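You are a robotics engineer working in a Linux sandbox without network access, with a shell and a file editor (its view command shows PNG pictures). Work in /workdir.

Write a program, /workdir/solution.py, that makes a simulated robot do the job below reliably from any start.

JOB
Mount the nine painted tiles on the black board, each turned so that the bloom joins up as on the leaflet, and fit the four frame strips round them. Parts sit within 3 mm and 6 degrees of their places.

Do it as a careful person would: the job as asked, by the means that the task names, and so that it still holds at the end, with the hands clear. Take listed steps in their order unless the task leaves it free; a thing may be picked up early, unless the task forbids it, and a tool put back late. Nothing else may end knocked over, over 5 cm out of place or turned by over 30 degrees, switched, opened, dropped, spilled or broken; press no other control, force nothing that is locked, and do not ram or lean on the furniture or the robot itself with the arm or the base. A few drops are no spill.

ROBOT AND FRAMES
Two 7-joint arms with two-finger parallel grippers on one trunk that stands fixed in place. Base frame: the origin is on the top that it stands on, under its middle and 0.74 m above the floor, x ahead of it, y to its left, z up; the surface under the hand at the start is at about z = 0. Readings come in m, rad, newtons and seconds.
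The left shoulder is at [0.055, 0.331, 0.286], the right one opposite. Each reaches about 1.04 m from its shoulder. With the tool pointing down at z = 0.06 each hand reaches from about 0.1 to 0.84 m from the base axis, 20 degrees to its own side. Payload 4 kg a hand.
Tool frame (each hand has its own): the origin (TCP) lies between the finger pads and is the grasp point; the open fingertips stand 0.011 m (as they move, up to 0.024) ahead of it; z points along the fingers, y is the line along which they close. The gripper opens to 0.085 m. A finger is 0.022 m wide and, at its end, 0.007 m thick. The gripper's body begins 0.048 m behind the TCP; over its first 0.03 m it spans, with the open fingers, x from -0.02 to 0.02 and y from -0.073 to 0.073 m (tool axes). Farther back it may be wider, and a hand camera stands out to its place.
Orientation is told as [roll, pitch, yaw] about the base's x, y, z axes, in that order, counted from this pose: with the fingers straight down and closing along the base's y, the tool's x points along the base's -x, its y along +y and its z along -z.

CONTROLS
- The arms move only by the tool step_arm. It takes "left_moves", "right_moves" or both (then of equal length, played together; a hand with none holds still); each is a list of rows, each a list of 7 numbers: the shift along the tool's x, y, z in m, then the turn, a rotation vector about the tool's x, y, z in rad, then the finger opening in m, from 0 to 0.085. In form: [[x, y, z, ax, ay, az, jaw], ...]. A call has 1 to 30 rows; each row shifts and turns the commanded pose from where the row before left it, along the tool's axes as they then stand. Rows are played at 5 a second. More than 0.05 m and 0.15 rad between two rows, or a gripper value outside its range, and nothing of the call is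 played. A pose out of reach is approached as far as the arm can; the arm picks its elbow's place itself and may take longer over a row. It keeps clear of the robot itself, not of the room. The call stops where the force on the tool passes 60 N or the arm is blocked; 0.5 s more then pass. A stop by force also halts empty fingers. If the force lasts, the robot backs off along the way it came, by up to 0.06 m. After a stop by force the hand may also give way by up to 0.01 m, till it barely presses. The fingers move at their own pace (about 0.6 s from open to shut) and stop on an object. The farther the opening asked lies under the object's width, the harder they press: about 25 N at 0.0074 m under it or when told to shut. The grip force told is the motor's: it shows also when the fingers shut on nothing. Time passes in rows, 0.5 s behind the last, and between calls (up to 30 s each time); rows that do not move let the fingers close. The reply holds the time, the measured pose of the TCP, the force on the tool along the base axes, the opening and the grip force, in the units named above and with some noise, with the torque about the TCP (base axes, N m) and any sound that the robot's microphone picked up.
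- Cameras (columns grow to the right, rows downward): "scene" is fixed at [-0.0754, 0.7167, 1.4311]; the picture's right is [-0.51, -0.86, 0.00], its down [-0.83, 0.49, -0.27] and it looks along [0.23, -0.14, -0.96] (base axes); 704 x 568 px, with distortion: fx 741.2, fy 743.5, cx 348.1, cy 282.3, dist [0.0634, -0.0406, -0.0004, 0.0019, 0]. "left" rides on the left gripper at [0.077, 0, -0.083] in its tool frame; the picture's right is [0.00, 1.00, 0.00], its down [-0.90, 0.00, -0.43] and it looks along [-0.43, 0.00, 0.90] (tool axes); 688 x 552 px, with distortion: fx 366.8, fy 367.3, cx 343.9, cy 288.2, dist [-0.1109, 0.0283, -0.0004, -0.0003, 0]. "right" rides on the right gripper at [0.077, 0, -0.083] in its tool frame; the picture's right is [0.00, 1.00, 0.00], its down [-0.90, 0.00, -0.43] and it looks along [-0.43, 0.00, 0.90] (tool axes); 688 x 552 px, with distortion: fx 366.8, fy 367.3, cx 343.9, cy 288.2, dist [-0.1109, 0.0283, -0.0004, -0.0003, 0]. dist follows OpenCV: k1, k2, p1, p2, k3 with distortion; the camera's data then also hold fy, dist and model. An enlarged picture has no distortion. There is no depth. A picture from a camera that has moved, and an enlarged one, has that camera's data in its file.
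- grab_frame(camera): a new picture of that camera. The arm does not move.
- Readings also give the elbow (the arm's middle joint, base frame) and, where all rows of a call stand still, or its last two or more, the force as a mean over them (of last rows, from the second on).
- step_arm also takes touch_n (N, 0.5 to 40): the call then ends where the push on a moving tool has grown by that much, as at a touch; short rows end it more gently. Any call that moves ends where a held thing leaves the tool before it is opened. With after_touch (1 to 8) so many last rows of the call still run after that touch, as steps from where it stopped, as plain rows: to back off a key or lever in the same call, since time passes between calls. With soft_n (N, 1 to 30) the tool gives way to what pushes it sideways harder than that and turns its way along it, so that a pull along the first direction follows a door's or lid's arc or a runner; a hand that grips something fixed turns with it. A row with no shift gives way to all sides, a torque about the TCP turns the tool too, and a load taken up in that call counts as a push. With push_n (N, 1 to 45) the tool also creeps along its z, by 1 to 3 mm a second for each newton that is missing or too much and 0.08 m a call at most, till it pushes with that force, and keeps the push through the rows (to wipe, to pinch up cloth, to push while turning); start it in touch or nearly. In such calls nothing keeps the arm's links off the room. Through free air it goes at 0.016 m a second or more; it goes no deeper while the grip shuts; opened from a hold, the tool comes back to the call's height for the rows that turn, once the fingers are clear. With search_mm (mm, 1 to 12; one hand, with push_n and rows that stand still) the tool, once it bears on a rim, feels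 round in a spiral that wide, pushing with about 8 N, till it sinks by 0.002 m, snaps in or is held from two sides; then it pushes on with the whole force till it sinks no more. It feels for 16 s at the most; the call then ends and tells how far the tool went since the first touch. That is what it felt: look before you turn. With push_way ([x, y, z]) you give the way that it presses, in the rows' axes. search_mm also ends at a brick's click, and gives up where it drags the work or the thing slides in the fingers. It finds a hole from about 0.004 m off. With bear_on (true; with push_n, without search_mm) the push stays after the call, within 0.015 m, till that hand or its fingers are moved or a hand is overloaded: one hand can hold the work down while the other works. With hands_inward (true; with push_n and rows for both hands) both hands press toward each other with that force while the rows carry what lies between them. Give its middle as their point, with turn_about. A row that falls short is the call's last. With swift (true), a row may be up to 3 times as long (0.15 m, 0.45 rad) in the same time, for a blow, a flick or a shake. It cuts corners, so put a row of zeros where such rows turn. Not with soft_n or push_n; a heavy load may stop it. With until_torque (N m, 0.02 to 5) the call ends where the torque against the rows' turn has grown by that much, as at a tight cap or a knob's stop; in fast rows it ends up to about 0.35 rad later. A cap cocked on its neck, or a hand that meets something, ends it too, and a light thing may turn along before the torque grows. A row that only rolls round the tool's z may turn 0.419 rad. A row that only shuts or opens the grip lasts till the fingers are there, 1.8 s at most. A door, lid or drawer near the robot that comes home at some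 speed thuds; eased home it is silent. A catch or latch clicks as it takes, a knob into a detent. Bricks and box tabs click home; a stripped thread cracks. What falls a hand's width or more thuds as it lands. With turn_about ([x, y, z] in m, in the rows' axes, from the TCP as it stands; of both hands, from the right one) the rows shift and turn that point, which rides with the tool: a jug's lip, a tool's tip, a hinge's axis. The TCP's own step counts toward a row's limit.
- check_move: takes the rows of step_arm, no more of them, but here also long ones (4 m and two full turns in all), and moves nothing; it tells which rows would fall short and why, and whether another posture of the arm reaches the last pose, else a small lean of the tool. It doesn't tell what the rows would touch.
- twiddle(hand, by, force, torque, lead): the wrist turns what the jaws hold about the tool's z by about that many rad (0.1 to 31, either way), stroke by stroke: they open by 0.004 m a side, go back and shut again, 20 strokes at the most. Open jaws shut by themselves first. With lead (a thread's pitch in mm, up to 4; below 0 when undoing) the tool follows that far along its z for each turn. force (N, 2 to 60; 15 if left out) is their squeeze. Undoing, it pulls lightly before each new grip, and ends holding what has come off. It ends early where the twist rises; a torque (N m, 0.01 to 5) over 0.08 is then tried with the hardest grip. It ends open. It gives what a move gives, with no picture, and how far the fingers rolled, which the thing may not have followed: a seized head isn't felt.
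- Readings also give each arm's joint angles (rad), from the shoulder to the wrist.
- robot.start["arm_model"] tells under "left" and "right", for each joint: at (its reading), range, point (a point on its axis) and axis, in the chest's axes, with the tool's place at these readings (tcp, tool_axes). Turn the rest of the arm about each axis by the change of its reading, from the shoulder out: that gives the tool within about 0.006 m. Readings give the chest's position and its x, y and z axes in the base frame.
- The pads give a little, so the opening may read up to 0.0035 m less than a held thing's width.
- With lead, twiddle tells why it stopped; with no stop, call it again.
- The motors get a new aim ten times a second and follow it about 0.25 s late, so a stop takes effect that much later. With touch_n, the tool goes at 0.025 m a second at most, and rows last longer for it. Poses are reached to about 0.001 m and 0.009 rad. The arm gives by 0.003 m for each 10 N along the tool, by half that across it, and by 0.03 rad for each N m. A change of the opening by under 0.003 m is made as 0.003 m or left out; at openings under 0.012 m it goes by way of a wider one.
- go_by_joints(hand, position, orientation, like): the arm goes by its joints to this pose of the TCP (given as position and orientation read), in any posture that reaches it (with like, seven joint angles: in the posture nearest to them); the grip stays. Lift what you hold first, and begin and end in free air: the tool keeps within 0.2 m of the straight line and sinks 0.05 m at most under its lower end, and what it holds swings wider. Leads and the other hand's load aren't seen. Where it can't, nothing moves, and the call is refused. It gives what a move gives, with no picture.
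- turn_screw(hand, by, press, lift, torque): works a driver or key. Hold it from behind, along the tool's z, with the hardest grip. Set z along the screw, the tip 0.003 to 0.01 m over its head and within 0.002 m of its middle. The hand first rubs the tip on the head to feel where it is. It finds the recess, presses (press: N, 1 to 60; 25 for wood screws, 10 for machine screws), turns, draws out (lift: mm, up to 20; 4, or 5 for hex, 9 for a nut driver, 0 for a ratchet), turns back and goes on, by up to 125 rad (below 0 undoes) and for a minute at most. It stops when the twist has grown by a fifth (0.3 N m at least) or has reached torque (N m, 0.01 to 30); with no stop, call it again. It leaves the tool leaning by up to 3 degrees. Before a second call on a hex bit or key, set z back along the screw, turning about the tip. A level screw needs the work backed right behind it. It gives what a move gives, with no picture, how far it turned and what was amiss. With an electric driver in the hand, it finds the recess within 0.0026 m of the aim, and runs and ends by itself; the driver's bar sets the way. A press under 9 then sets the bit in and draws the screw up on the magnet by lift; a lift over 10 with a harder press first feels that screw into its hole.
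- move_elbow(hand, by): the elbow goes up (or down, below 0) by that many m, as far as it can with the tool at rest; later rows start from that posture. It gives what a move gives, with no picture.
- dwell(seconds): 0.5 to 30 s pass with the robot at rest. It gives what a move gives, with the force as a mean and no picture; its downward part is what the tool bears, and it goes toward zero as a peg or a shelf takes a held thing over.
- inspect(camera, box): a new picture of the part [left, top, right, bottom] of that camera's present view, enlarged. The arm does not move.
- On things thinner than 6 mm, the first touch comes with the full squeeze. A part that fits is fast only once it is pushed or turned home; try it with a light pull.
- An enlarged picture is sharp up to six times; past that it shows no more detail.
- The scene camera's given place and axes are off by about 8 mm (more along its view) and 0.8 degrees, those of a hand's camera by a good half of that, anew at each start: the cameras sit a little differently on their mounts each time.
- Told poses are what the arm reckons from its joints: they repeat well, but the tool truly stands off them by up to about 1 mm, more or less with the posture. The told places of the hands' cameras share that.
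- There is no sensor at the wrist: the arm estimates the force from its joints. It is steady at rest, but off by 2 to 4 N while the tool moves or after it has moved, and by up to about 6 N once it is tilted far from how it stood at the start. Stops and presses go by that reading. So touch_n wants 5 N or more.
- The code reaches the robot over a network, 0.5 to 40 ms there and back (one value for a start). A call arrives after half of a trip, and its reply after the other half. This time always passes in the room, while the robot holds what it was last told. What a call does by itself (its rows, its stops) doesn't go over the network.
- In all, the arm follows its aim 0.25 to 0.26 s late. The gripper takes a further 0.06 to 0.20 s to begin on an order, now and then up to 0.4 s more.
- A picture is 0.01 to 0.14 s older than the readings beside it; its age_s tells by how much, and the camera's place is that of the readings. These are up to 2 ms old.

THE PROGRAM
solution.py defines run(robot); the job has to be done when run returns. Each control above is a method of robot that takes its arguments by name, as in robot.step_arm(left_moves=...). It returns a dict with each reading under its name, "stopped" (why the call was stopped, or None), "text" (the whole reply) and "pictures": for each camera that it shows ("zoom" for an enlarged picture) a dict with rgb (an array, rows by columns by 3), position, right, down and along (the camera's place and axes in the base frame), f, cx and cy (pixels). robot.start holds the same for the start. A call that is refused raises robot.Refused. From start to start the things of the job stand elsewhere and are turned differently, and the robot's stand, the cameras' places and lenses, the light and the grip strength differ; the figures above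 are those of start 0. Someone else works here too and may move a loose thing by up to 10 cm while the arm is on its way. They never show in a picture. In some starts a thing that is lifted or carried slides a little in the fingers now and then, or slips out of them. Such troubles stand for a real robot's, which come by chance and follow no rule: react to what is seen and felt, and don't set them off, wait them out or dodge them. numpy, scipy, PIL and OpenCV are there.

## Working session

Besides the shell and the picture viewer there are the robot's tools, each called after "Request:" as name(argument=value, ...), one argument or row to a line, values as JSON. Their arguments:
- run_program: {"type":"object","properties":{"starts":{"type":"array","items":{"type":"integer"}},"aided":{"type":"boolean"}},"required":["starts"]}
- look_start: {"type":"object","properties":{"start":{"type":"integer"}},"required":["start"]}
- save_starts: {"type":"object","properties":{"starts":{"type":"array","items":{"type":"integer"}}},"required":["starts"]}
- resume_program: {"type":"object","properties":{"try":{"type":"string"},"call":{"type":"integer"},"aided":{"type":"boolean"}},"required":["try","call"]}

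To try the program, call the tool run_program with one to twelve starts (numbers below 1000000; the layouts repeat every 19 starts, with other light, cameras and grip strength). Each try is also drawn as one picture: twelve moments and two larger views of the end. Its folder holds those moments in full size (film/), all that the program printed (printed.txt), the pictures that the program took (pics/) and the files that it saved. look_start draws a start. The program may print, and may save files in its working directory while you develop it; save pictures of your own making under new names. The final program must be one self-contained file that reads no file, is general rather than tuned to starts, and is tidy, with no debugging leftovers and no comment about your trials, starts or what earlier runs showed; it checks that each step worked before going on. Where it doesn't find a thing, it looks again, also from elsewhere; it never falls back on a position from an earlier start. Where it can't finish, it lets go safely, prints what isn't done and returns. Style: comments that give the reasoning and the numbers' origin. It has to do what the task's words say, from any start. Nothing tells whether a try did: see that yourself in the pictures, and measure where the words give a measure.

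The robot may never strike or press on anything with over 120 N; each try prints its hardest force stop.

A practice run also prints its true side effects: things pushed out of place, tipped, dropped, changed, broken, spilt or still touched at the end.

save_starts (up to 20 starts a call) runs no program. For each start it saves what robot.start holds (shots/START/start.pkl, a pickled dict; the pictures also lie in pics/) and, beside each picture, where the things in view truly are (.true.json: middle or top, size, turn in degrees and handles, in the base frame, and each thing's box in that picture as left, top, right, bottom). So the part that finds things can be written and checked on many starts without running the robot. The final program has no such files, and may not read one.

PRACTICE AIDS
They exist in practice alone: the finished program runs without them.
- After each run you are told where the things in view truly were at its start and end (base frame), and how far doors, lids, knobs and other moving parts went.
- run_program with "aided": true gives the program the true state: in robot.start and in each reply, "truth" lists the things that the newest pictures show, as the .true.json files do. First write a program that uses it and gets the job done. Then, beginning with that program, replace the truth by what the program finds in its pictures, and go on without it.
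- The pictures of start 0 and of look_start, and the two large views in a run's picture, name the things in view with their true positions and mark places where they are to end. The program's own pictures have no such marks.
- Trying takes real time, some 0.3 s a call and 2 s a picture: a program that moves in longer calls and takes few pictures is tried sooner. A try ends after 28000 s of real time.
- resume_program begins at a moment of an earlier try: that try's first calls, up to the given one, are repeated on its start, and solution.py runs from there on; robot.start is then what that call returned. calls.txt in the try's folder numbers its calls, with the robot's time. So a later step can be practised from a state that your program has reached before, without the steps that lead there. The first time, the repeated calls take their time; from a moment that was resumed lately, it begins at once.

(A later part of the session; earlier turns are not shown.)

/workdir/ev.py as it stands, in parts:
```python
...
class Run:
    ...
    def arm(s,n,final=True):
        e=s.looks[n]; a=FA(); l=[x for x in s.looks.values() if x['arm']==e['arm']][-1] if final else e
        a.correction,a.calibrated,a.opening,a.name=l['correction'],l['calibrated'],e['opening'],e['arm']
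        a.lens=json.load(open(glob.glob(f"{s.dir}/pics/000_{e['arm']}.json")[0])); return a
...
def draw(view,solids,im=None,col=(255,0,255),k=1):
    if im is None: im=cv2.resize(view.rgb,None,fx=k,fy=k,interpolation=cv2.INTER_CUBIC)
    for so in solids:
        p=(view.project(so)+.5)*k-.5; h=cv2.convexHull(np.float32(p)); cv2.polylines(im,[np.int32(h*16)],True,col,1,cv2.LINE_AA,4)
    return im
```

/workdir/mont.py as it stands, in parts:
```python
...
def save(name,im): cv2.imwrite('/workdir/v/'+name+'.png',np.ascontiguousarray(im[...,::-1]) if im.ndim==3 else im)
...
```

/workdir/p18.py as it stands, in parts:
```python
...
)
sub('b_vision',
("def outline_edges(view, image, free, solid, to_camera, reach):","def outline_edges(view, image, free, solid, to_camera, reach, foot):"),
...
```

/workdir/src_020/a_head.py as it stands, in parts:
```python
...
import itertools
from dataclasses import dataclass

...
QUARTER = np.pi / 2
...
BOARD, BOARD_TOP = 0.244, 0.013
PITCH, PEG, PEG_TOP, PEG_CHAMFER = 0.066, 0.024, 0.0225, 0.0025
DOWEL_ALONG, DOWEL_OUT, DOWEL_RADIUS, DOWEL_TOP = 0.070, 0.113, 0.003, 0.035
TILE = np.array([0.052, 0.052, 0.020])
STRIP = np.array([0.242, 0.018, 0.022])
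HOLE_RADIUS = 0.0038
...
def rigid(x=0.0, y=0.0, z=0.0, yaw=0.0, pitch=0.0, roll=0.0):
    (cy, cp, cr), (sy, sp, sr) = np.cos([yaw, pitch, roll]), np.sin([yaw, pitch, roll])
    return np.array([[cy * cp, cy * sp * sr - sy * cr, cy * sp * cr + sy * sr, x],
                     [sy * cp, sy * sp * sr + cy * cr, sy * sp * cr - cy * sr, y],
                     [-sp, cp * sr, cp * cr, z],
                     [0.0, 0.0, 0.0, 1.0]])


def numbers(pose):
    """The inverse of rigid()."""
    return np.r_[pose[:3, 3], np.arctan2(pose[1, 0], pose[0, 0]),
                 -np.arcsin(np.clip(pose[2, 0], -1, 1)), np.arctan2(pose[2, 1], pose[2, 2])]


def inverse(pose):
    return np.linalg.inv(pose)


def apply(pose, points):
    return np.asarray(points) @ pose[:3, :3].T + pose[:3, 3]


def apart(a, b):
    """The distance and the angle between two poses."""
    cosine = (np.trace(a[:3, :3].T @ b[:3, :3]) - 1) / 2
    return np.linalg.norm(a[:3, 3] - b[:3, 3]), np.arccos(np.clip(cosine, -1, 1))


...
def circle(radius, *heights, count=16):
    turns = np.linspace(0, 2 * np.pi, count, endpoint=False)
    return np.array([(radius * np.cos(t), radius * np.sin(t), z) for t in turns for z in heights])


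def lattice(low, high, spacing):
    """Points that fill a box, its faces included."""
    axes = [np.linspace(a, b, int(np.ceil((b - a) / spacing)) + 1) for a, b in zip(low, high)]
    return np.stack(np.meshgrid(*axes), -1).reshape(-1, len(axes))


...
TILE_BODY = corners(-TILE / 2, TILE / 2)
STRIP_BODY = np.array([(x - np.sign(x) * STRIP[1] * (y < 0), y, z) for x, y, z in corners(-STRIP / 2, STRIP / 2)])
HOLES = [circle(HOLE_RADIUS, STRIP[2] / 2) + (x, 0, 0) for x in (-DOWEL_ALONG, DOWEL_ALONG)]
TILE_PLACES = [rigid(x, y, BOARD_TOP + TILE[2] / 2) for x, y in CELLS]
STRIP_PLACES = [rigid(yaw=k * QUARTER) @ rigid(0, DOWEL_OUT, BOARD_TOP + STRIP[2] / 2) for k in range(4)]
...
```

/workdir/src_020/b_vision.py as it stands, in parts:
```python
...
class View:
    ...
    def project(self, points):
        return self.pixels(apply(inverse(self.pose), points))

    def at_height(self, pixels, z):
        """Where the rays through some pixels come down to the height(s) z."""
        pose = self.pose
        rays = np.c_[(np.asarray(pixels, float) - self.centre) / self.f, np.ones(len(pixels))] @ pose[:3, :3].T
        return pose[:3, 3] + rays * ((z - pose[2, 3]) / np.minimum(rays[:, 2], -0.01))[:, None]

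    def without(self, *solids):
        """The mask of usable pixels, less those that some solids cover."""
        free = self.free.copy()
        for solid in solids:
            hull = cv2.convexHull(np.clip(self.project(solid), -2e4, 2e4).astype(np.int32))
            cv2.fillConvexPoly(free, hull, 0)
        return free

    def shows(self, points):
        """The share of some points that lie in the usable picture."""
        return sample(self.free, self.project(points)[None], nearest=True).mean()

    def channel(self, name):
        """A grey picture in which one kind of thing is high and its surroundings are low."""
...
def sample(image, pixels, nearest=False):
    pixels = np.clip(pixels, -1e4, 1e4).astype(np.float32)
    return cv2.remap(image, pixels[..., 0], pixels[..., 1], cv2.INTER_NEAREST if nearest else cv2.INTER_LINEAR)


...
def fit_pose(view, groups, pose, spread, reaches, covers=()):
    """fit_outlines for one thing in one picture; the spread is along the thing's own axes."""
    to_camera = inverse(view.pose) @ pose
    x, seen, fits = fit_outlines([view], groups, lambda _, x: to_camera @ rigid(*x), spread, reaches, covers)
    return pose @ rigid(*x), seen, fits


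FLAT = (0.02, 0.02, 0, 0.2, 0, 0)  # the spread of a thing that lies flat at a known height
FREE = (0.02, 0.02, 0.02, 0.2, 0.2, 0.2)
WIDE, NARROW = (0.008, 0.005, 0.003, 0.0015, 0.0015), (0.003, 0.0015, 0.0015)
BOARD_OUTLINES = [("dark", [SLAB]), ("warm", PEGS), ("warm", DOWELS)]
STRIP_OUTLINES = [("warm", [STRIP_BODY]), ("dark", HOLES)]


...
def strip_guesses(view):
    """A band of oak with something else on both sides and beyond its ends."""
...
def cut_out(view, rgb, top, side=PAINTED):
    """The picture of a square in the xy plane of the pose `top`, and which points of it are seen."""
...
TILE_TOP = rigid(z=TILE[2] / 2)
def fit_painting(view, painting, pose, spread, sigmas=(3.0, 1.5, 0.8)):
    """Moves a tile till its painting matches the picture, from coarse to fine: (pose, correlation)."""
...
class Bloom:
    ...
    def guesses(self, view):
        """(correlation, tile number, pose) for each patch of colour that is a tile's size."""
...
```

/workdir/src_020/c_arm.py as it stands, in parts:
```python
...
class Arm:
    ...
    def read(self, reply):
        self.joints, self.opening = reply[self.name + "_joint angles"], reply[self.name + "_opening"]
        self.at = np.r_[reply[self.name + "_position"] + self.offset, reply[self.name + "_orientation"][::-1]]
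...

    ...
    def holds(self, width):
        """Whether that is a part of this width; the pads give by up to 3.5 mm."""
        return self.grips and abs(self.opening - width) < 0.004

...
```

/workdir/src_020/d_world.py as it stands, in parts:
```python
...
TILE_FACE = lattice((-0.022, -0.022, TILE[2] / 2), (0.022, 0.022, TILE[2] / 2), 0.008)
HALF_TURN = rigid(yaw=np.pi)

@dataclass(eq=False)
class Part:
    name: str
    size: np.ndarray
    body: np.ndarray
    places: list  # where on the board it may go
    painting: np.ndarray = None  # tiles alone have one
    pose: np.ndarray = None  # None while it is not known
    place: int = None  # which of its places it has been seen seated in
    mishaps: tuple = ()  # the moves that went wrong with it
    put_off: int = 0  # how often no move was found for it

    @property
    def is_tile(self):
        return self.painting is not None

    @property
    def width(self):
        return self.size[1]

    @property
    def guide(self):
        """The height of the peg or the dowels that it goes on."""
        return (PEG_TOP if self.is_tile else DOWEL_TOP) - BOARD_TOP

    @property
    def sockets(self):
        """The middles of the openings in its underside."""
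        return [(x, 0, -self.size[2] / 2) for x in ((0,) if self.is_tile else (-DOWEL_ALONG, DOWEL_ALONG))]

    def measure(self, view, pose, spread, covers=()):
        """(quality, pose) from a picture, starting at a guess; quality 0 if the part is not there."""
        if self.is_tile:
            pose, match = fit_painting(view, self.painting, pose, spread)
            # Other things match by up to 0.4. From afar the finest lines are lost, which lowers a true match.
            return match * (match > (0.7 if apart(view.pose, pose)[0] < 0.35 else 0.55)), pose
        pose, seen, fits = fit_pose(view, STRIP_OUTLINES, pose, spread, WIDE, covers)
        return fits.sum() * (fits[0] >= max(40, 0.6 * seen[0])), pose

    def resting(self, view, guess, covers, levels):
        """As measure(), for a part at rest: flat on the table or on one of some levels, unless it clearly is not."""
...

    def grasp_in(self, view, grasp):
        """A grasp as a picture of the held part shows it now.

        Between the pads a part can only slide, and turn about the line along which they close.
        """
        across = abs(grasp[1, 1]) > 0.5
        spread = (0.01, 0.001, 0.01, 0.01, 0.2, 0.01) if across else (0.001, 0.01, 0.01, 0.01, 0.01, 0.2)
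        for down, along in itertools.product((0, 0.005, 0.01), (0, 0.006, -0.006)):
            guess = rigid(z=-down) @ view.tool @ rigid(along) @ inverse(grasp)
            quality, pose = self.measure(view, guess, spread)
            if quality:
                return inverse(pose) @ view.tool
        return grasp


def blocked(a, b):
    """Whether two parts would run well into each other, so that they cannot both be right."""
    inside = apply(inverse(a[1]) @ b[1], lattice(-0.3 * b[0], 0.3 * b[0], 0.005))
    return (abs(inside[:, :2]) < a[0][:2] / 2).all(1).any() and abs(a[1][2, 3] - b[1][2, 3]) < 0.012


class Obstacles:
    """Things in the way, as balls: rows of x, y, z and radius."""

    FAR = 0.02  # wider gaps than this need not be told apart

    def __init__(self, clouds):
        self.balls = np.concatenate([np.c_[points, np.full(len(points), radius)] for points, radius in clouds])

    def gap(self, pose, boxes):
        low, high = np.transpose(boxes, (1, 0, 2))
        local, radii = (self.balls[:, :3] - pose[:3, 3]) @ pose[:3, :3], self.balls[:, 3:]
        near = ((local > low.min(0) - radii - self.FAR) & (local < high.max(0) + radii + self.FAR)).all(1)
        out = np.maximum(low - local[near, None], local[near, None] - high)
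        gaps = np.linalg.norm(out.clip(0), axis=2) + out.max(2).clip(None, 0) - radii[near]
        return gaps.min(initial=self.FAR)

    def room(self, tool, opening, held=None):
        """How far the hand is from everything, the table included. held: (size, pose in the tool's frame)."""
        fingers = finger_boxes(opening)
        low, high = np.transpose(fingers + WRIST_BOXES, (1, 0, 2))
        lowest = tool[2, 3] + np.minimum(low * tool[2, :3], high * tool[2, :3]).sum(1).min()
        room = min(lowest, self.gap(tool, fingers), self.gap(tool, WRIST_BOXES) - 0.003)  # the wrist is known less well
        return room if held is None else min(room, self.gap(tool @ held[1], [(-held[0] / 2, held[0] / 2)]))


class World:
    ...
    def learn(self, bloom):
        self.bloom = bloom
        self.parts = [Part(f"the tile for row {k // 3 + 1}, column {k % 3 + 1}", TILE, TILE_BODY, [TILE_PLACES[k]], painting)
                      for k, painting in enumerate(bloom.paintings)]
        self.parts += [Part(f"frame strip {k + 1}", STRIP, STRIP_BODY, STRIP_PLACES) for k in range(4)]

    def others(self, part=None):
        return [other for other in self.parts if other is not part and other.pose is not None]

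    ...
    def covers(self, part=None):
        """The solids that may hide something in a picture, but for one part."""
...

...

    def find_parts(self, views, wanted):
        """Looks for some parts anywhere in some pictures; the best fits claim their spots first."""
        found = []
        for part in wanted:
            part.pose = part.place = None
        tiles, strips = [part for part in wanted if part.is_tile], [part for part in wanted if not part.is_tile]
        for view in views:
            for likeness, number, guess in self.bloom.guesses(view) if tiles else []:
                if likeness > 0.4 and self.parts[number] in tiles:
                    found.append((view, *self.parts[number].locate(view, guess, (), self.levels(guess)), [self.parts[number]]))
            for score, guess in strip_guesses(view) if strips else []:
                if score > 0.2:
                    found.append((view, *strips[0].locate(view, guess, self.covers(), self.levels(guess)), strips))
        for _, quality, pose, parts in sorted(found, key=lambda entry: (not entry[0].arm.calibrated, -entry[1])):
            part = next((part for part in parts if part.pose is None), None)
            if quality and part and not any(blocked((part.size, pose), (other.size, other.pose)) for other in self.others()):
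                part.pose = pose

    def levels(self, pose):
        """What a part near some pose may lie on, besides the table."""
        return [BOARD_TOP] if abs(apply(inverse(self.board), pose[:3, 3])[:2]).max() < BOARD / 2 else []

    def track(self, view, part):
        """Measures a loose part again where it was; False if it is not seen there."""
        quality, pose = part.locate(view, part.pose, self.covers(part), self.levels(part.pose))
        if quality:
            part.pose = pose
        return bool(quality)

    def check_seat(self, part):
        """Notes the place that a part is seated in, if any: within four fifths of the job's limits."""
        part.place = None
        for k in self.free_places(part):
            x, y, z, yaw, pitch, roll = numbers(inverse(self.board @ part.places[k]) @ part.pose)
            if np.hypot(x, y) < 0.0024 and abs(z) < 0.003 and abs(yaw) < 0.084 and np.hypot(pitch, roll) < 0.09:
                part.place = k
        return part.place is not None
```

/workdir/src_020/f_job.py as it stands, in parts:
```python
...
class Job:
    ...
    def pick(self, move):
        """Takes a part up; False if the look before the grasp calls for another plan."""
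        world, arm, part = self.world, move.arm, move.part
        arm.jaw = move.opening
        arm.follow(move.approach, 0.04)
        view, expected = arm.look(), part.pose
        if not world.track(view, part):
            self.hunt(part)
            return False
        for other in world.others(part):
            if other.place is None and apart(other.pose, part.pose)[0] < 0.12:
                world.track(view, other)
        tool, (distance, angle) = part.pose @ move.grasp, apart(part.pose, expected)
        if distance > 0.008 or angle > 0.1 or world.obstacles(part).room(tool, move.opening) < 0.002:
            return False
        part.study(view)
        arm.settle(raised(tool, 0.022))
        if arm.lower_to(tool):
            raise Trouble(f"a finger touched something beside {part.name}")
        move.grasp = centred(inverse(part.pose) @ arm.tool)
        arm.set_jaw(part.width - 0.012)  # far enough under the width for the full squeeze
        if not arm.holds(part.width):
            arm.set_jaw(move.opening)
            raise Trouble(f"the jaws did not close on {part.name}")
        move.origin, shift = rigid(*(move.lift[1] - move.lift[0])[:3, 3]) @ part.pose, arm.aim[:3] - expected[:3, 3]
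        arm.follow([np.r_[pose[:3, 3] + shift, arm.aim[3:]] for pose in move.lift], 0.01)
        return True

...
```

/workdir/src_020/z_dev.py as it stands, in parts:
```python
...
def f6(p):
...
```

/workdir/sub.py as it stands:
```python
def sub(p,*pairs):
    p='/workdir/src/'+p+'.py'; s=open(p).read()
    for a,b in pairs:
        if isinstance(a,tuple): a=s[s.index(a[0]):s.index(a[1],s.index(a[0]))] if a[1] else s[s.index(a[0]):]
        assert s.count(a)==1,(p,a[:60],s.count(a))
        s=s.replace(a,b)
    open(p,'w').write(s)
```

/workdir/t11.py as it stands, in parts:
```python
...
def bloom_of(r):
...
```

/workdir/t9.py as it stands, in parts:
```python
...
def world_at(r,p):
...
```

```bash
cd /workdir; python3 - <<'E'
from sub import sub
sub('a_head',("from dataclasses import dataclass","from dataclasses import dataclass, replace"))
sub('b_vision',('STRIP_OUTLINES = [("warm", [STRIP_BODY]), ("dark", HOLES)]\n',''))
sub('c_arm',("abs(self.opening - width) < 0.004","abs(self.opening - width) <= 0.0035"))
sub('d_world',(("@dataclass(eq=False)\nclass Part","    def grasp_in"),'''@dataclass(eq=False)
class Part:
    """What tiles and strips have in common. Each kind gives its body, its guide (the height of the peg
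    or dowels that it goes on), its sockets (the openings in its underside) and its way to be measured."""

    name: str
    places: list  # where on the board it may go
    pose: np.ndarray = None  # None while it is not known
    place: int = None  # which of its places it has been seen seated in
    toppled: int = 0  # quarter turns about its x axis since it stood upright; its pose's z still points up
    heading: tuple = (1, 0, 0)  # its x axis when a hand last had it
    mishaps: tuple = ()  # the moves that went wrong with it
    put_off: int = 0  # how often no move was found for it

    @property
    def is_tile(self):
        return isinstance(self, Tile)

    @property
    def size(self):
        return np.ptp(self.body, axis=0)

    @property
    def width(self):
        return self.size[1]

    def resting(self, view, guess, covers, levels):
        """As measure(), for a part at rest: flat on the table or on one of some levels, unless it clearly is not."""
        quality, free = self.measure(view, guess, self.leaning, covers)
        near = free if quality else guess
        z = min(np.r_[0, levels] + self.size[2] / 2, key=lambda z: abs(z - near[2, 3]))
        x, y, _ = view.at_height(view.project(near[None, :3, 3]), z)[0]
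        flat = self.measure(view, rigid(x, y, z, numbers(near)[3]), FLAT, covers)
        return max(flat, (quality / self.leaning_bonus, free), key=lambda entry: entry[0])

'''),
(("def blocked(a, b)","class Obstacles"),'''@dataclass(eq=False)
class Tile(Part):
    painting: np.ndarray = None

    body, guide, sockets = TILE_BODY, PEG_TOP - BOARD_TOP, [(0, 0, -TILE[2] / 2)]
    leaning, leaning_bonus = (0.02, 0.02, 0.02, 0.2, 0.2, 0.2), 1.03  # more unknowns always fit up to 2 % better

    def measure(self, view, pose, spread, covers=()):
        """(quality, pose) from a picture, starting at a guess; quality 0 if the tile is not there."""
        pose, match = fit_painting(view, self.painting, pose, spread)
        # Other things match by up to 0.4. From afar the finest lines are lost, which lowers a true match.
        return match * (match > (0.7 if apart(view.pose, pose)[0] < 0.35 else 0.55)), pose

    def locate(self, view, guess, covers, levels):
        return self.resting(view, guess, covers, levels) if view.shows(apply(guess, TILE_FACE)) > 0.9 else (0, guess)

    def study(self, view):
        """A close picture gives the painting more truly than the leaflet, unless the glaze shines."""
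        if self.measure(view, self.pose, FLAT)[0] > 0.9:
            self.painting = cut_out(view, view.rgb.astype(np.float32), self.pose @ TILE_TOP)


class Strip(Part):
    guide, sockets = DOWEL_TOP - BOARD_TOP, [(x, 0, -STRIP[2] / 2) for x in (-DOWEL_ALONG, DOWEL_ALONG)]
    leaning, leaning_bonus = (0.02, 0.02, 0.02, 0.2, 0.2, 0.02), 1.2  # for an outline, up to 15 % better

    @property
    def body(self):
        return apply(rigid(roll=self.toppled * QUARTER), STRIP_BODY)

    def measure(self, view, pose, spread, covers=()):
        """As for a tile. The holes prove its place along its length; a toppled strip has none on top."""
        outlines = [("warm", [self.body]), ("dark", [hole + (0, 0, self.size[2] / 2) for hole in HOLES])]
        for slide in (False, True):
            if slide or self.toppled:
                pose = self.slid(view, pose, covers)
            pose, seen, fits = fit_pose(view, outlines, pose, spread, WIDE, covers)
            if fits[0] < max(40, 0.6 * seen[0]):
                break
            # A hole has 16 points, and the wood's grain fits a few of them.
            if seen[1] >= 8 and (fits[1] >= max(6, 0.3 * seen[1])) != bool(self.toppled):
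                return fits.sum(), pose
        return 0, pose

    def slid(self, view, pose, covers):
        """A pose shifted along the strip's length to where the middle line of its top best covers the oak in view."""
        along, shifts = np.arange(-0.22, 0.22, 0.001), np.arange(-0.08, 0.08, 0.001)
        line = view.project(apply(pose, np.c_[along, 0 * along, np.full_like(along, self.size[2] / 2)]))[None]
        oak = (sample(view.channel("warm"), line)[0].clip(0, 0.8) - 0.4) * sample(view.without(*covers), line, nearest=True)[0]
        out = abs(along - shifts[:, None])
        wood = (out < STRIP[0] / 2 - 0.005) & (abs(out - DOWEL_ALONG) > HOLE_RADIUS * (not self.toppled))
        return pose @ rigid(shifts[(wood @ oak - abs(shifts)).argmax()])

    def locate(self, view, guess, covers, levels):
        """As resting(). Only the mitres tell which way round an upright strip lies, and the frame hides them.

        A toppled one looks the same both ways round, so it is taken to have kept its heading.
        """
        if self.toppled:
            return self.resting(view, guess if guess[:3, 0] @ self.heading > 0 else guess @ HALF_TURN, covers, levels)
        quality, pose = self.resting(view, guess, covers, levels)
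        if abs(pose[2, 3] - self.places[0][2, 3]) > 0.001:
            turned = self.resting(view, (pose if quality else guess) @ HALF_TURN, covers, levels)
            if turned[0] > quality + 2:
                return turned
        return quality, pose


def blocked(a, b):
    """Whether two parts would run well into each other, so that they cannot both be right."""
    inside = apply(inverse(a.pose) @ b.pose, lattice(-0.3 * b.size, 0.3 * b.size, 0.005))
    return (abs(inside[:, :2]) < a.size[:2] / 2).all(1).any() and abs(a.pose[2, 3] - b.pose[2, 3]) < 0.012


'''),
(("        self.parts = [Part(f","    def others"),'''        self.parts = [Tile(f"the tile for row {k // 3 + 1}, column {k % 3 + 1}", [TILE_PLACES[k]], painting=painting)
                      for k, painting in enumerate(bloom.paintings)]
        self.parts += [Strip(f"frame strip {k + 1}", STRIP_PLACES) for k in range(4)]

'''),
(("    def find_parts","    def levels"),'''    def sightings(self, view, tiles, strips):
        """(quality, the part as seen, the parts that it may be) for all that a picture shows of some parts."""
        for likeness, number, guess in self.bloom.guesses(view) if tiles else []:
            if likeness > 0.4 and (tile := self.parts[number]) in tiles:
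                quality, pose = tile.locate(view, guess, (), self.levels(guess))
                yield quality, replace(tile, pose=pose), [tile]
        for score, guess in strip_guesses(view) if strips else []:
            for toppled in (0, 1, -1) if score > 0.2 else ():
                strip = replace(strips[0], toppled=toppled)
                quality, strip.pose = strip.locate(view, guess, self.covers(), self.levels(guess))
                yield quality, strip, strips
                if quality and not toppled:
                    break

    def find_parts(self, views, wanted):
        """Looks for some parts anywhere in some pictures; the surest sightings claim their spots first."""
        for part in wanted:
            part.pose = part.place = None
        tiles, strips = [part for part in wanted if part.is_tile], [part for part in wanted if not part.is_tile]
        found = [((bool(seen.toppled), not view.arm.calibrated, -quality), seen, parts)
                 for view in views for quality, seen, parts in self.sightings(view, tiles, strips) if quality]
        for _, seen, parts in sorted(found, key=lambda entry: entry[0]):
            part = next((part for part in parts if part.pose is None), None)
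            if part and not any(blocked(seen, other) for other in self.others()):
                part.pose, part.toppled = seen.pose, seen.toppled

'''),
("            if np.hypot(x, y) < 0.0024 and abs(z) < 0.003 and abs(yaw) < 0.084 and np.hypot(pitch, roll) < 0.09:",
 "            if np.hypot(x, y) < 0.0024 and abs(z) < 0.003 and abs(yaw) < 0.084 and np.hypot(pitch, roll) < 0.09 \\\n                    and not part.toppled:"))
sub('a_head',("HOLES = [circle(HOLE_RADIUS, STRIP[2] / 2) + (x, 0, 0)","HOLES = [circle(HOLE_RADIUS, 0) + (x, 0, 0)"))
sub('b_vision',("FREE = (0.02, 0.02, 0.02, 0.2, 0.2, 0.2)\n",""))
sub('f_job',("        part.study(view)\n","        if part.is_tile:\n            part.study(view)\n"))
E
cat > t17.py <<'E'
from t9 import *
from t11 import bloom_of
r=Run('020_start221')
for p in (101,103,115,116,119,120,125,126,132,135,137,140,141,142):
    w=world_at(r,p); w.bloom=bloom_of(r); v=r.view(p); e=r.looks[p]
    t=[t for t in e['truth'] if 'strip' in t['name'] and t['tilt']>30][0]
    for s in w.parts[9:]: s.toppled=0
    ok=lambda s: s.pose is not None and any(np.linalg.norm(s.pose[:3,3]-u['centre'])<0.006 and u['tilt']<5 for u in e['truth'] if 'strip' in u['name'])
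    loose=[s for s in w.parts[9:] if s.place is None and not ok(s)]
    part=loose[0] if p>110 else min(loose,key=lambda s:9 if s.pose is None else -s.pose[2,3])
    part.pose=None; t0=time.time()
    out=[(q,s.toppled,f6(s.pose)) for q,s,_ in w.sightings(v,[],[part]) if q]
    w.find_parts([v],[part])
    print(p,len(loose),t['centre'],t['yaw'],'->',part.toppled,f6(part.pose),[(round(q),k) for q,k,_ in out],round(time.time()-t0,1))
E
python3 t17.py
```

```text
101 1 [0.28, -0.068, 0.031] 134.0 -> 0 None [(102, 1), (105, -1), (102, 1), (106, -1)] 5.3
103 1 [0.28, -0.068, 0.031] 134.0 -> 0 None [(82, 1), (74, -1), (82, 1), (73, -1)] 6.3
115 1 [0.289, -0.076, 0.009] 149.0 -> -1 (295.3 -78.9 9.0 | -31.0 -0.0 0.0) [(128, 1), (137, -1), (128, 1), (138, -1), (128, 1), (137, -1)] 6.8
116 1 [0.289, -0.076, 0.009] 149.0 -> -1 (296.3 -79.2 9.0 | -31.0 -0.0 0.0) [(126, 1), (127, -1), (126, 1), (127, -1), (126, 1), (127, -1)] 8.6
119 1 [0.289, -0.076, 0.009] 149.0 -> 1 (290.5 -75.8 9.0 | -31.1 -0.0 0.0) [(126, 1), (119, -1), (126, 1), (119, -1), (126, 1), (119, -1)] 7.2
120 1 [0.289, -0.076, 0.009] 149.0 -> 1 (290.9 -76.7 9.0 | -31.1 -0.0 0.0) [(86, 1), (79, -1), (86, 1), (79, -1)] 6.2
125 1 [0.289, -0.076, 0.009] 149.0 -> 1 (290.5 -76.0 9.0 | -31.1 -0.0 0.0) [(126, 1), (119, -1), (126, 1), (119, -1), (100, 1), (119, -1)] 7.2
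126 1 [0.289, -0.076, 0.009] 149.0 -> 1 (291.0 -76.8 9.0 | -31.2 -0.0 0.0) [(87, 1), (79, -1), (87, 1), (79, -1)] 5.1
132 1 [0.289, -0.076, 0.009] 149.0 -> 1 (290.3 -75.9 9.0 | -31.1 -0.0 0.0) [(126, 1), (119, -1), (127, 1), (119, -1), (126, 1), (119, -1)] 7.6
135 1 [0.289, -0.076, 0.009] 149.0 -> 1 (291.0 -76.7 9.0 | -31.1 -0.0 0.0) [(126, 1), (119, -1), (126, 1), (119, -1), (98, 1), (117, -1), (126, 1), (119, -1)] 6.9
137 1 [0.289, -0.076, 0.009] 149.0 -> 1 (291.1 -76.8 9.0 | -31.1 -0.0 0.0) [(126, 1), (119, -1), (126, 1), (119, -1), (98, 1), (113, -1), (126, 1), (120, -1)] 5.9
140 1 [0.289, -0.076, 0.009] 149.0 -> 1 (291.3 -76.6 9.0 | -31.1 -0.0 0.0) [(126, 1), (118, -1), (102, 1), (114, -1), (126, 1), (121, -1), (104, 1), (114, -1)] 5.3
141 1 [0.289, -0.076, 0.009] 149.0 -> 1 (290.8 -76.4 9.0 | -31.0 -0.0 0.0) [(73, 1), (73, 1), (55, -1)] 4.7
142 1 [0.289, -0.076, 0.009] 149.0 -> -1 (296.8 -79.5 9.0 | -31.0 -0.0 0.0) [(130, 1), (136, -1), (130, 1), (136, -1), (130, 1), (136, -1), (106, 1), (136, -1)] 4.4
```

```bash
cd /workdir; python3 - <<'E'
from sub import sub
sub('d_world',
("flat on the table or on one of some levels, unless it clearly is not","flat on one of some levels, unless it clearly is not"),
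("z = min(np.r_[0, levels] + self.size[2] / 2,","z = min(np.array(levels) + self.size[2] / 2,"),
("            if seen[1] >= 8 and (fits[1] >= max(6, 0.3 * seen[1])) != bool(self.toppled):\n                return fits.sum(), pose",
 "            if seen[1] >= 8 and (fits[1] >= max(6, 0.3 * seen[1])) != bool(self.toppled):\n                return max(2 * fits[0] - seen[0], 1) if self.toppled else fits.sum(), pose"),
(("def blocked(a, b)","class Obstacles"),'''def overlap(a, b):
    """Whether two parts cover each other from above by more than the 4 mm that their poses may be off."""
    inside = apply(inverse(a.pose) @ b.pose, lattice(0.004 - b.size / 2, b.size / 2 - 0.004, 0.004))
    outline = cv2.convexHull(np.float32(a.body[:, :2]))
    inside = inside[(abs(inside[:, :2]) < a.size[:2] / 2).all(1) & (abs(apply(inverse(b.pose) @ a.pose, inside)[:, 0]) < 0.1)]
    return any(cv2.pointPolygonTest(outline, point[:2].tolist(), False) > 0 for point in inside)


'''),
("tile.locate(view, guess, (), self.levels(guess))","tile.locate(view, guess, (), self.levels(tile, guess))"),
("strip.locate(view, guess, self.covers(), self.levels(guess))\n                yield quality, strip, strips",
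 "strip.locate(view, guess, self.covers(), self.levels(strip, guess))\n                if not toppled or view.shows(apply(strip.pose, strip.body)) == 1:  # it takes both ends to tell which side is up\n                    yield quality, strip, strips"),
("any(blocked(seen, other) for other in self.others())","any(overlap(seen, other) and abs(seen.pose[2, 3] - other.pose[2, 3]) < 0.008\n                                for other in self.others())"),
(("    def levels","    def track"),'''    def levels(self, part, pose):
        """The heights that a part may lie on at about some pose: the top of a part there, else the table or the board."""
        tops = [other.pose[2, 3] + other.size[2] / 2 for other in self.others(part)
                if other.lies_low and overlap(replace(part, pose=pose), other)]
        on_board = abs(apply(inverse(self.board), pose[:3, 3])[:2]).max() < BOARD / 2
        return [max(tops)] if tops else [0, BOARD_TOP] if on_board else [0]

'''),
("self.covers(part), self.levels(part.pose))","self.covers(part), self.levels(part, part.pose))"),
("    def resting(self",'''    @property
    def lies_low(self):
        """Whether it is mounted or lies flat on the table, rather than on other things."""
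        return self.place is not None or self.pose[2, 3] < self.size[2] / 2 + 0.003

    def resting(self'''))
sub('d_world',(("def overlap(a, b)","class Obstacles"),'''def overlap(a, b):
    """Whether two parts cover each other from above by more than the 3 mm that each pose may be off."""
    outlines = [cv2.convexHull(np.float32(apply(part.pose, part.body - 0.003 * np.sign(part.body))[:, :2]) * 1000)
                for part in (a, b)]
    return cv2.intersectConvexConvex(*outlines)[0] > 5  # in square mm


'''))
E
python3 t17.py
```

```text
101 1 [0.28, -0.068, 0.031] 134.0 -> -1 (278.5 -66.9 31.0 | -45.9 -0.0 0.0) [(106, -1), (106, -1)] 4.7
103 1 [0.28, -0.068, 0.031] 134.0 -> 1 (286.8 -76.6 31.0 | -48.5 -0.0 0.0) [(84, 1), (65, -1), (84, 1), (65, -1)] 4.7
115 1 [0.289, -0.076, 0.009] 149.0 -> -1 (295.3 -78.9 9.0 | -31.0 -0.0 0.0) [(122, 1), (127, -1), (122, 1), (127, -1)] 5.6
116 1 [0.289, -0.076, 0.009] 149.0 -> -1 (296.3 -79.2 9.0 | -31.0 -0.0 0.0) [(121, 1), (123, -1), (80, 1), (121, -1), (121, 1), (123, -1)] 8.2
119 1 [0.289, -0.076, 0.009] 149.0 -> 1 (290.5 -75.8 9.0 | -31.1 -0.0 0.0) [(121, 1), (115, -1), (80, 1), (113, -1), (121, 1), (115, -1)] 8.7
120 1 [0.289, -0.076, 0.009] 149.0 -> 0 None [] 5.0
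125 1 [0.289, -0.076, 0.009] 149.0 -> 1 (290.5 -76.0 9.0 | -31.1 -0.0 0.0) [(121, 1), (115, -1), (80, 1), (113, -1), (69, 1), (115, -1)] 5.2
126 1 [0.289, -0.076, 0.009] 149.0 -> 0 None [] 4.6
132 1 [0.289, -0.076, 0.009] 149.0 -> 1 (290.3 -75.9 9.0 | -31.1 -0.0 0.0) [(121, 1), (115, -1), (80, 1), (113, -1), (121, 1), (115, -1)] 5.7
135 1 [0.289, -0.076, 0.009] 149.0 -> 1 (291.0 -76.7 9.0 | -31.1 -0.0 0.0) [(121, 1), (113, -1), (121, 1), (113, -1), (115, -1), (121, 1), (113, -1)] 5.8
137 1 [0.289, -0.076, 0.009] 149.0 -> 1 (291.1 -76.8 9.0 | -31.1 -0.0 0.0) [(121, 1), (113, -1), (121, 1), (113, -1), (115, -1), (121, 1), (115, -1)] 5.5
140 1 [0.289, -0.076, 0.009] 149.0 -> 1 (291.3 -76.6 9.0 | -31.1 -0.0 0.0) [(121, 1), (113, -1), (91, 1), (113, -1), (121, 1), (117, -1), (77, 1), (103, -1)] 9.7
141 1 [0.289, -0.076, 0.009] 149.0 -> 1 (290.8 -76.4 9.0 | -31.0 -0.0 0.0) [(72, 1), (60, 1), (51, -1)] 6.2
142 1 [0.289, -0.076, 0.009] 149.0 -> -1 (296.8 -79.5 9.0 | -31.0 -0.0 0.0) [(123, 1), (124, -1), (123, 1), (124, -1), (123, 1), (124, -1)] 5.3
```

```bash
cd /workdir; cat > t18.py <<'E'
from t9 import *
r=Run('020_start221')
rows=[]
for p in (115,116,119):
    w=world_at(r,p); v=r.view(p); part=[s for s in w.parts[9:] if s.place is None][0]
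    g=rigid(.289,-.076,.009,np.radians(-31)); tiles=[]
    for k in (1,-1):
        s=replace(part,toppled=k); q,pose=s.measure(v,g,FLAT,w.covers(part)); print(p,k,q,f6(pose))
        im=draw(v,[apply(pose,s.body)],k=3)
        for x in (-.115,.115):
            c=(v.project(apply(g,[(x,0,0)]))[0]*3).astype(int); im2=cv2.copyMakeBorder(im,400,400,400,400,0)
            tiles.append(im2[c[1]+270:c[1]+530,c[0]+270:c[0]+530])
    rows.append(np.hstack(tiles))
save('m',np.vstack(rows))
E
python3 t18.py
```

```text
115 1 123 (290.2 -75.8 9.0 | -31.0 -0.0 0.0)
115 -1 129 (295.3 -78.9 9.0 | -31.0 -0.0 0.0)
116 1 121 (290.4 -75.7 9.0 | -31.0 -0.0 0.0)
116 -1 123 (296.3 -79.2 9.0 | -31.0 -0.0 0.0)
119 1 121 (290.5 -75.8 9.0 | -31.1 -0.0 0.0)
119 -1 115 (294.7 -78.4 9.0 | -31.1 -0.0 0.0)
```

View /workdir/v/m.png

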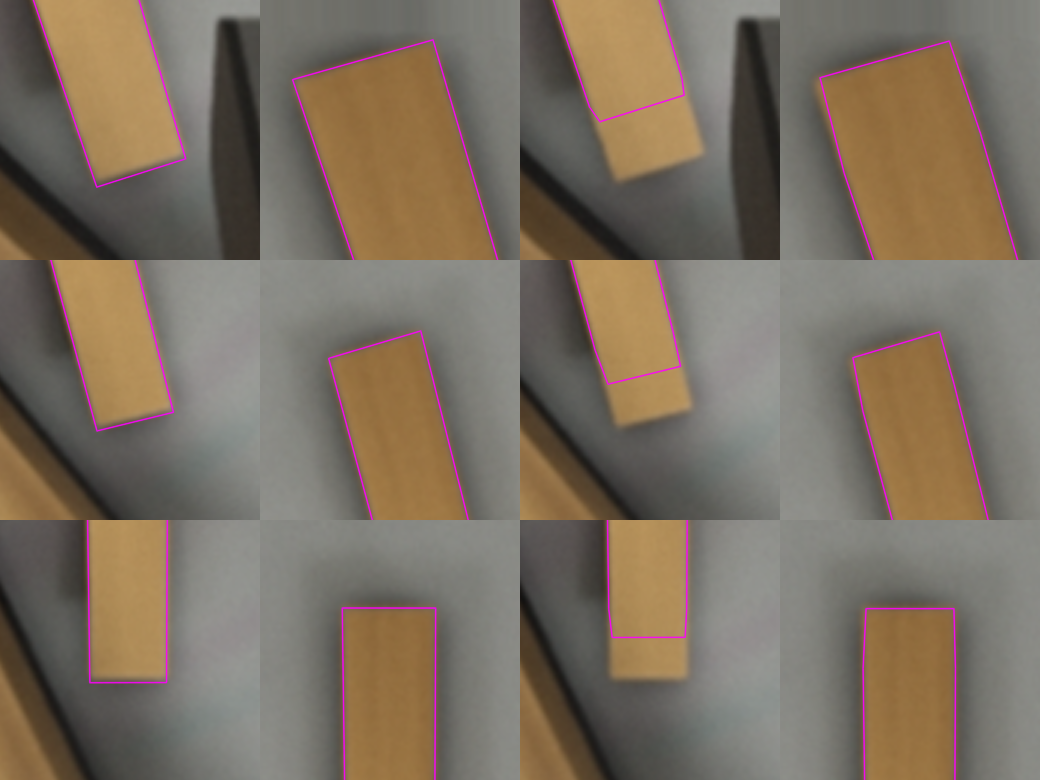

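```bash
cd /workdir; python3 - <<'E'
from sub import sub
sub('d_world',
(("    def measure(self, view, pose, spread, covers=()):\n        \"\"\"As for a tile","    def locate(self, view, guess, covers, levels):\n        \"\"\"As resting(). Only"),
'''    def measure(self, view, pose, spread, covers=()):
        """As for a tile. The holes prove its place along its length; a toppled strip has none on top."""
        outlines = [("warm", [self.body]), ("dark", [hole + (0, 0, self.size[2] / 2) for hole in HOLES])]
        for slide in (False, True):
            guess = self.slid(view, pose, covers)[1] if slide or self.toppled else pose
            pose, seen, fits = fit_pose(view, outlines, guess, spread, WIDE, covers)
            if fits[0] < max(40, 0.6 * seen[0]):
                break
            # A hole has 16 points, and the wood's grain fits a few of them.
            if seen[1] >= 8 and (fits[1] >= max(6, 0.3 * seen[1])) != bool(self.toppled):
                return fits[0] / seen[0] * self.slid(view, pose, covers)[0] if self.toppled else fits.sum(), pose
        return 0, pose

    def slid(self, view, pose, covers):
        """Shifts a pose along the strip's length to where it best covers the oak in view: (mm covered, pose)."""
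        top = pose @ rigid(z=self.size[2] / 2)
        along, shifts = np.arange(-0.22, 0.22, 0.001), np.arange(-0.08, 0.08, 0.001)
        line = view.project(apply(top, np.outer(along, (1, 0, 0))))[None]
        oak = (sample(view.channel("warm"), line)[0] / 0.4 - 1).clip(-1, 1)
        ends = apply(inverse(top), view.at_height(view.project(apply(pose, self.body)), top[2, 3]))[:, 0]
        x = along - shifts[:, None]
        wood = (x > ends.min()) & (x < ends.max()) & (abs(abs(x) - DOWEL_ALONG) >= HOLE_RADIUS * (not self.toppled))
        covered = wood @ (oak * sample(view.without(*covers), line, nearest=True)[0])
        return max(covered.max(), 1), pose @ rigid(shifts[(covered - abs(shifts)).argmax()])

'''),
("                if not toppled or view.shows(apply(strip.pose, strip.body)) == 1:  # it takes both ends to tell which side is up\n",
 "                # It takes both ends to tell which side of a toppled strip is up.\n                if not toppled or view.shows(apply(strip.pose, [(-0.14, 0, 0), (0.14, 0, 0)])) == 1:\n"))
E
python3 t17.py
```

```text
101 1 [0.28, -0.068, 0.031] 134.0 -> 0 None [] 5.9
103 1 [0.28, -0.068, 0.031] 134.0 -> 1 (286.7 -76.5 31.0 | -48.5 -0.0 0.0) [(175, 1), (175, 1), (151, -1)] 4.8
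115 1 [0.289, -0.076, 0.009] 149.0 -> 1 (242.3 -46.9 5.9 | -31.0 -0.1 0.0) [(161, 1), (144, -1)] 4.7
116 1 [0.289, -0.076, 0.009] 149.0 -> 1 (290.5 -75.7 9.0 | -31.0 -0.0 0.0) [(228, 1), (219, -1), (159, 1), (228, 1), (219, -1)] 5.8
119 1 [0.289, -0.076, 0.009] 149.0 -> 1 (290.5 -75.8 9.0 | -31.1 -0.0 0.0) [(224, 1), (215, -1), (157, 1), (176, -1), (224, 1), (215, -1)] 5.6
120 1 [0.289, -0.076, 0.009] 149.0 -> 0 None [] 4.0
125 1 [0.289, -0.076, 0.009] 149.0 -> 1 (290.5 -76.0 9.0 | -31.1 -0.0 0.0) [(225, 1), (215, -1), (128, 1), (176, -1), (178, 1), (215, -1)] 5.8
126 1 [0.289, -0.076, 0.009] 149.0 -> 0 None [] 4.0
132 1 [0.289, -0.076, 0.009] 149.0 -> 1 (290.3 -75.9 9.0 | -31.1 -0.0 0.0) [(223, 1), (215, -1), (155, 1), (177, -1), (223, 1), (215, -1)] 5.3
135 1 [0.289, -0.076, 0.009] 149.0 -> 1 (291.0 -76.7 9.0 | -31.1 -0.0 0.0) [(230, 1), (216, -1), (230, 1), (216, -1), (179, -1), (230, 1), (216, -1)] 6.6
137 1 [0.289, -0.076, 0.009] 149.0 -> 1 (291.1 -76.8 9.0 | -31.1 -0.0 0.0) [(230, 1), (217, -1), (230, 1), (217, -1), (179, -1), (230, 1), (217, -1)] 4.7
140 1 [0.289, -0.076, 0.009] 149.0 -> 1 (291.3 -76.6 9.0 | -31.1 -0.0 0.0) [(230, 1), (218, -1), (179, -1), (230, 1), (218, -1), (187, 1), (205, -1)] 5.1
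141 1 [0.289, -0.076, 0.009] 149.0 -> 1 (290.8 -76.4 9.0 | -31.0 -0.0 0.0) [(140, 1), (103, -1), (88, 1), (96, -1), (99, 1), (95, -1)] 4.2
142 1 [0.289, -0.076, 0.009] 149.0 -> 1 (290.5 -75.7 9.0 | -31.0 -0.0 0.0) [(213, 1), (192, -1), (213, 1), (192, -1), (213, 1), (192, -1)] 4.4
```

```bash
cd /workdir; python3 - <<'E'
from sub import sub
sub('d_world',
(("        for slide in (False, True):","    def slid("),
'''        for _ in range(3):
            pose, seen, fits = fit_pose(view, outlines, pose, spread, WIDE, covers)
            if fits[0] < max(40, 0.6 * seen[0]):
                break
            has_holes = fits[1] >= max(6, 0.3 * seen[1])  # a hole has 16 points; the wood's grain fits a few
            if has_holes:
                return fits.sum() * (not self.toppled), pose
            covered, slid = self.slid(view, pose, covers)
            if apart(slid, pose)[0] < 0.005:
                return covered * fits[0] / seen[0] * bool(self.toppled and seen[1] >= 8), pose
            pose = slid
        return 0, pose

'''),("return max(covered.max(), 1), pose @","return max(covered.max(), 0), pose @"))
E
python3 t17.py
cat > t19.py <<'E'
# initial survey: strips found vs truth
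from t9 import *
from t11 import bloom_of
for key in sys.argv[1:]:
    r=Run(key); ps=sorted(r.looks); pb=[e['p'] for e in r.ev if e['tag']=='bloom'][0]
    w=world_at(r,[p for p in ps if p>pb][0]); w.bloom=bloom_of(r)
    n=int(open(r.dir+'/dev.txt').read().split('survey ')[1].split()[0])
    views=[r.view(p) for p in ps[:n]]; T={}
    for p in ps[:n]:
        for t in r.looks[p]['truth'] or []:
            if 'strip' in t['name']: T[tuple(t['centre'])]=t
    for s in w.parts[:9]: s.pose=None
    t0=time.time(); w.find_parts(views,w.parts[9:]); out=[]
    for s in w.parts[9:]:
        if s.pose is None: out.append(None); continue
        t=min(T.values(),key=lambda t:np.linalg.norm(s.pose[:3,3]-t['centre']))
        out.append((s.toppled,f6(inverse(rigid(*t['centre'],np.radians(t['yaw'])))@s.pose)))
    print(key,round(time.time()-t0),*out)
E
python3 t19.py 020_start224 020_start226 018_start209 018_start222 018_start218 020_start212 017_start190
```

```text
101 1 [0.28, -0.068, 0.031] 134.0 -> 0 None [] 4.8
103 1 [0.28, -0.068, 0.031] 134.0 -> 1 (286.7 -76.5 31.0 | -48.5 -0.0 0.0) [(174, 1), (175, 1)] 4.5
115 1 [0.289, -0.076, 0.009] 149.0 -> 0 None [] 5.6
116 1 [0.289, -0.076, 0.009] 149.0 -> 1 (290.5 -75.7 9.0 | -31.0 -0.0 0.0) [(228, 1), (219, -1), (199, 1), (185, -1), (228, 1), (219, -1)] 7.3
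119 1 [0.289, -0.076, 0.009] 149.0 -> 1 (290.5 -75.8 9.0 | -31.1 -0.0 0.0) [(224, 1), (215, -1), (196, 1), (176, -1), (224, 1), (215, -1)] 6.2
120 1 [0.289, -0.076, 0.009] 149.0 -> 0 None [] 4.3
125 1 [0.289, -0.076, 0.009] 149.0 -> 1 (290.5 -76.0 9.0 | -31.1 -0.0 0.0) [(225, 1), (215, -1), (196, 1), (176, -1), (225, 1), (215, -1)] 7.5
126 1 [0.289, -0.076, 0.009] 149.0 -> 0 None [] 5.1
132 1 [0.289, -0.076, 0.009] 149.0 -> 1 (290.3 -75.9 9.0 | -31.1 -0.0 0.0) [(225, 1), (215, -1), (195, 1), (181, -1), (223, 1), (215, -1)] 6.5
135 1 [0.289, -0.076, 0.009] 149.0 -> 1 (291.0 -76.7 9.0 | -31.1 -0.0 0.0) [(230, 1), (216, -1), (216, -1), (200, 1), (186, -1), (230, 1), (216, -1)] 6.4
137 1 [0.289, -0.076, 0.009] 149.0 -> 1 (291.1 -76.8 9.0 | -31.1 -0.0 0.0) [(230, 1), (217, -1), (217, -1), (200, 1), (186, -1), (230, 1), (217, -1)] 7.6
140 1 [0.289, -0.076, 0.009] 149.0 -> 1 (291.3 -76.6 9.0 | -31.1 -0.0 0.0) [(230, 1), (218, -1), (200, 1), (187, -1), (218, -1), (230, 1), (218, -1)] 5.9
141 1 [0.289, -0.076, 0.009] 149.0 -> 1 (290.8 -76.4 9.0 | -31.0 -0.0 0.0) [(140, 1), (103, -1), (116, 1)] 4.3
142 1 [0.289, -0.076, 0.009] 149.0 -> 1 (290.5 -75.7 9.0 | -31.0 -0.0 0.0) [(213, 1), (192, -1), (213, 1), (192, -1), (213, 1), (192, -1), (188, 1), (160, -1)] 6.3
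020_start224 18 (0, '(-0.3 1.2 0.0 | -0.0 -0.0 0.0)') (0, '(-0.2 -1.6 0.0 | -0.1 -0.0 0.0)') (0, '(-0.8 -1.9 0.0 | -0.5 -0.0 0.0)') (0, '(0.0 2.1 0.0 | 0.5 -0.0 0.0)')
020_start226 16 (0, '(-0.8 -0.1 0.0 | -0.4 -0.0 0.0)') (0, '(-0.2 -0.1 0.0 | 0.1 -0.0 0.0)') (0, '(0.3 0.8 0.0 | 0.5 -0.0 0.0)') (0, '(1.6 2.1 0.0 | -0.2 -0.0 0.0)')
018_start209 18 (0, '(-0.3 -0.1 0.0 | -0.1 -0.0 0.0)') (0, '(-0.7 -1.2 0.0 | -0.3 -0.0 0.0)') (0, '(-0.5 -0.1 0.0 | -0.1 -0.0 0.0)') (0, '(-0.1 1.1 0.0 | 0.4 -0.0 0.0)')
018_start222 16 (0, '(-0.1 1.0 0.0 | 0.1 -0.0 0.0)') (0, '(0.4 -0.5 0.0 | -0.2 -0.0 0.0)') (0, '(-0.1 -0.0 0.0 | 0.4 -0.0 0.0)') (0, '(1.0 0.2 0.0 | 0.3 -0.0 0.0)')
018_start218 17 (0, '(0.2 -0.4 0.0 | 0.2 -0.0 0.0)') (0, '(-0.0 -0.4 0.0 | 0.5 -0.0 0.0)') (0, '(-0.8 -2.2 0.0 | -0.2 -0.0 0.0)') (0, '(-0.6 -0.4 0.0 | 0.6 -0.0 0.0)')
020_start212 15 (0, '(-0.2 -0.8 0.0 | -0.5 -0.0 0.0)') (0, '(0.6 0.5 0.0 | -0.5 -0.0 0.0)') (0, '(-0.8 -0.5 0.0 | -0.1 -0.0 0.0)') (0, '(-0.4 -0.4 0.0 | -0.1 -0.0 0.0)')Traceback (most recent call last):
  File "/workdir/t19.py", line 5, in <module>
    r=Run(key); ps=sorted(r.looks); pb=[e['p'] for e in r.ev if e['tag']=='bloom'][0]
  File "/workdir/ev.py", line 13, in __init__
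    s.dir=glob.glob(f'/workdir/runs/{key}*')[0]; s.ev=pickle.load(open(s.dir+'/ev.pkl','rb'))
                                                                  ~~~~^^^^^^^^^^^^^^^^^^^^^^
FileNotFoundError: [Errno 2] No such file or directory: '/workdir/runs/017_start190/ev.pkl'
```

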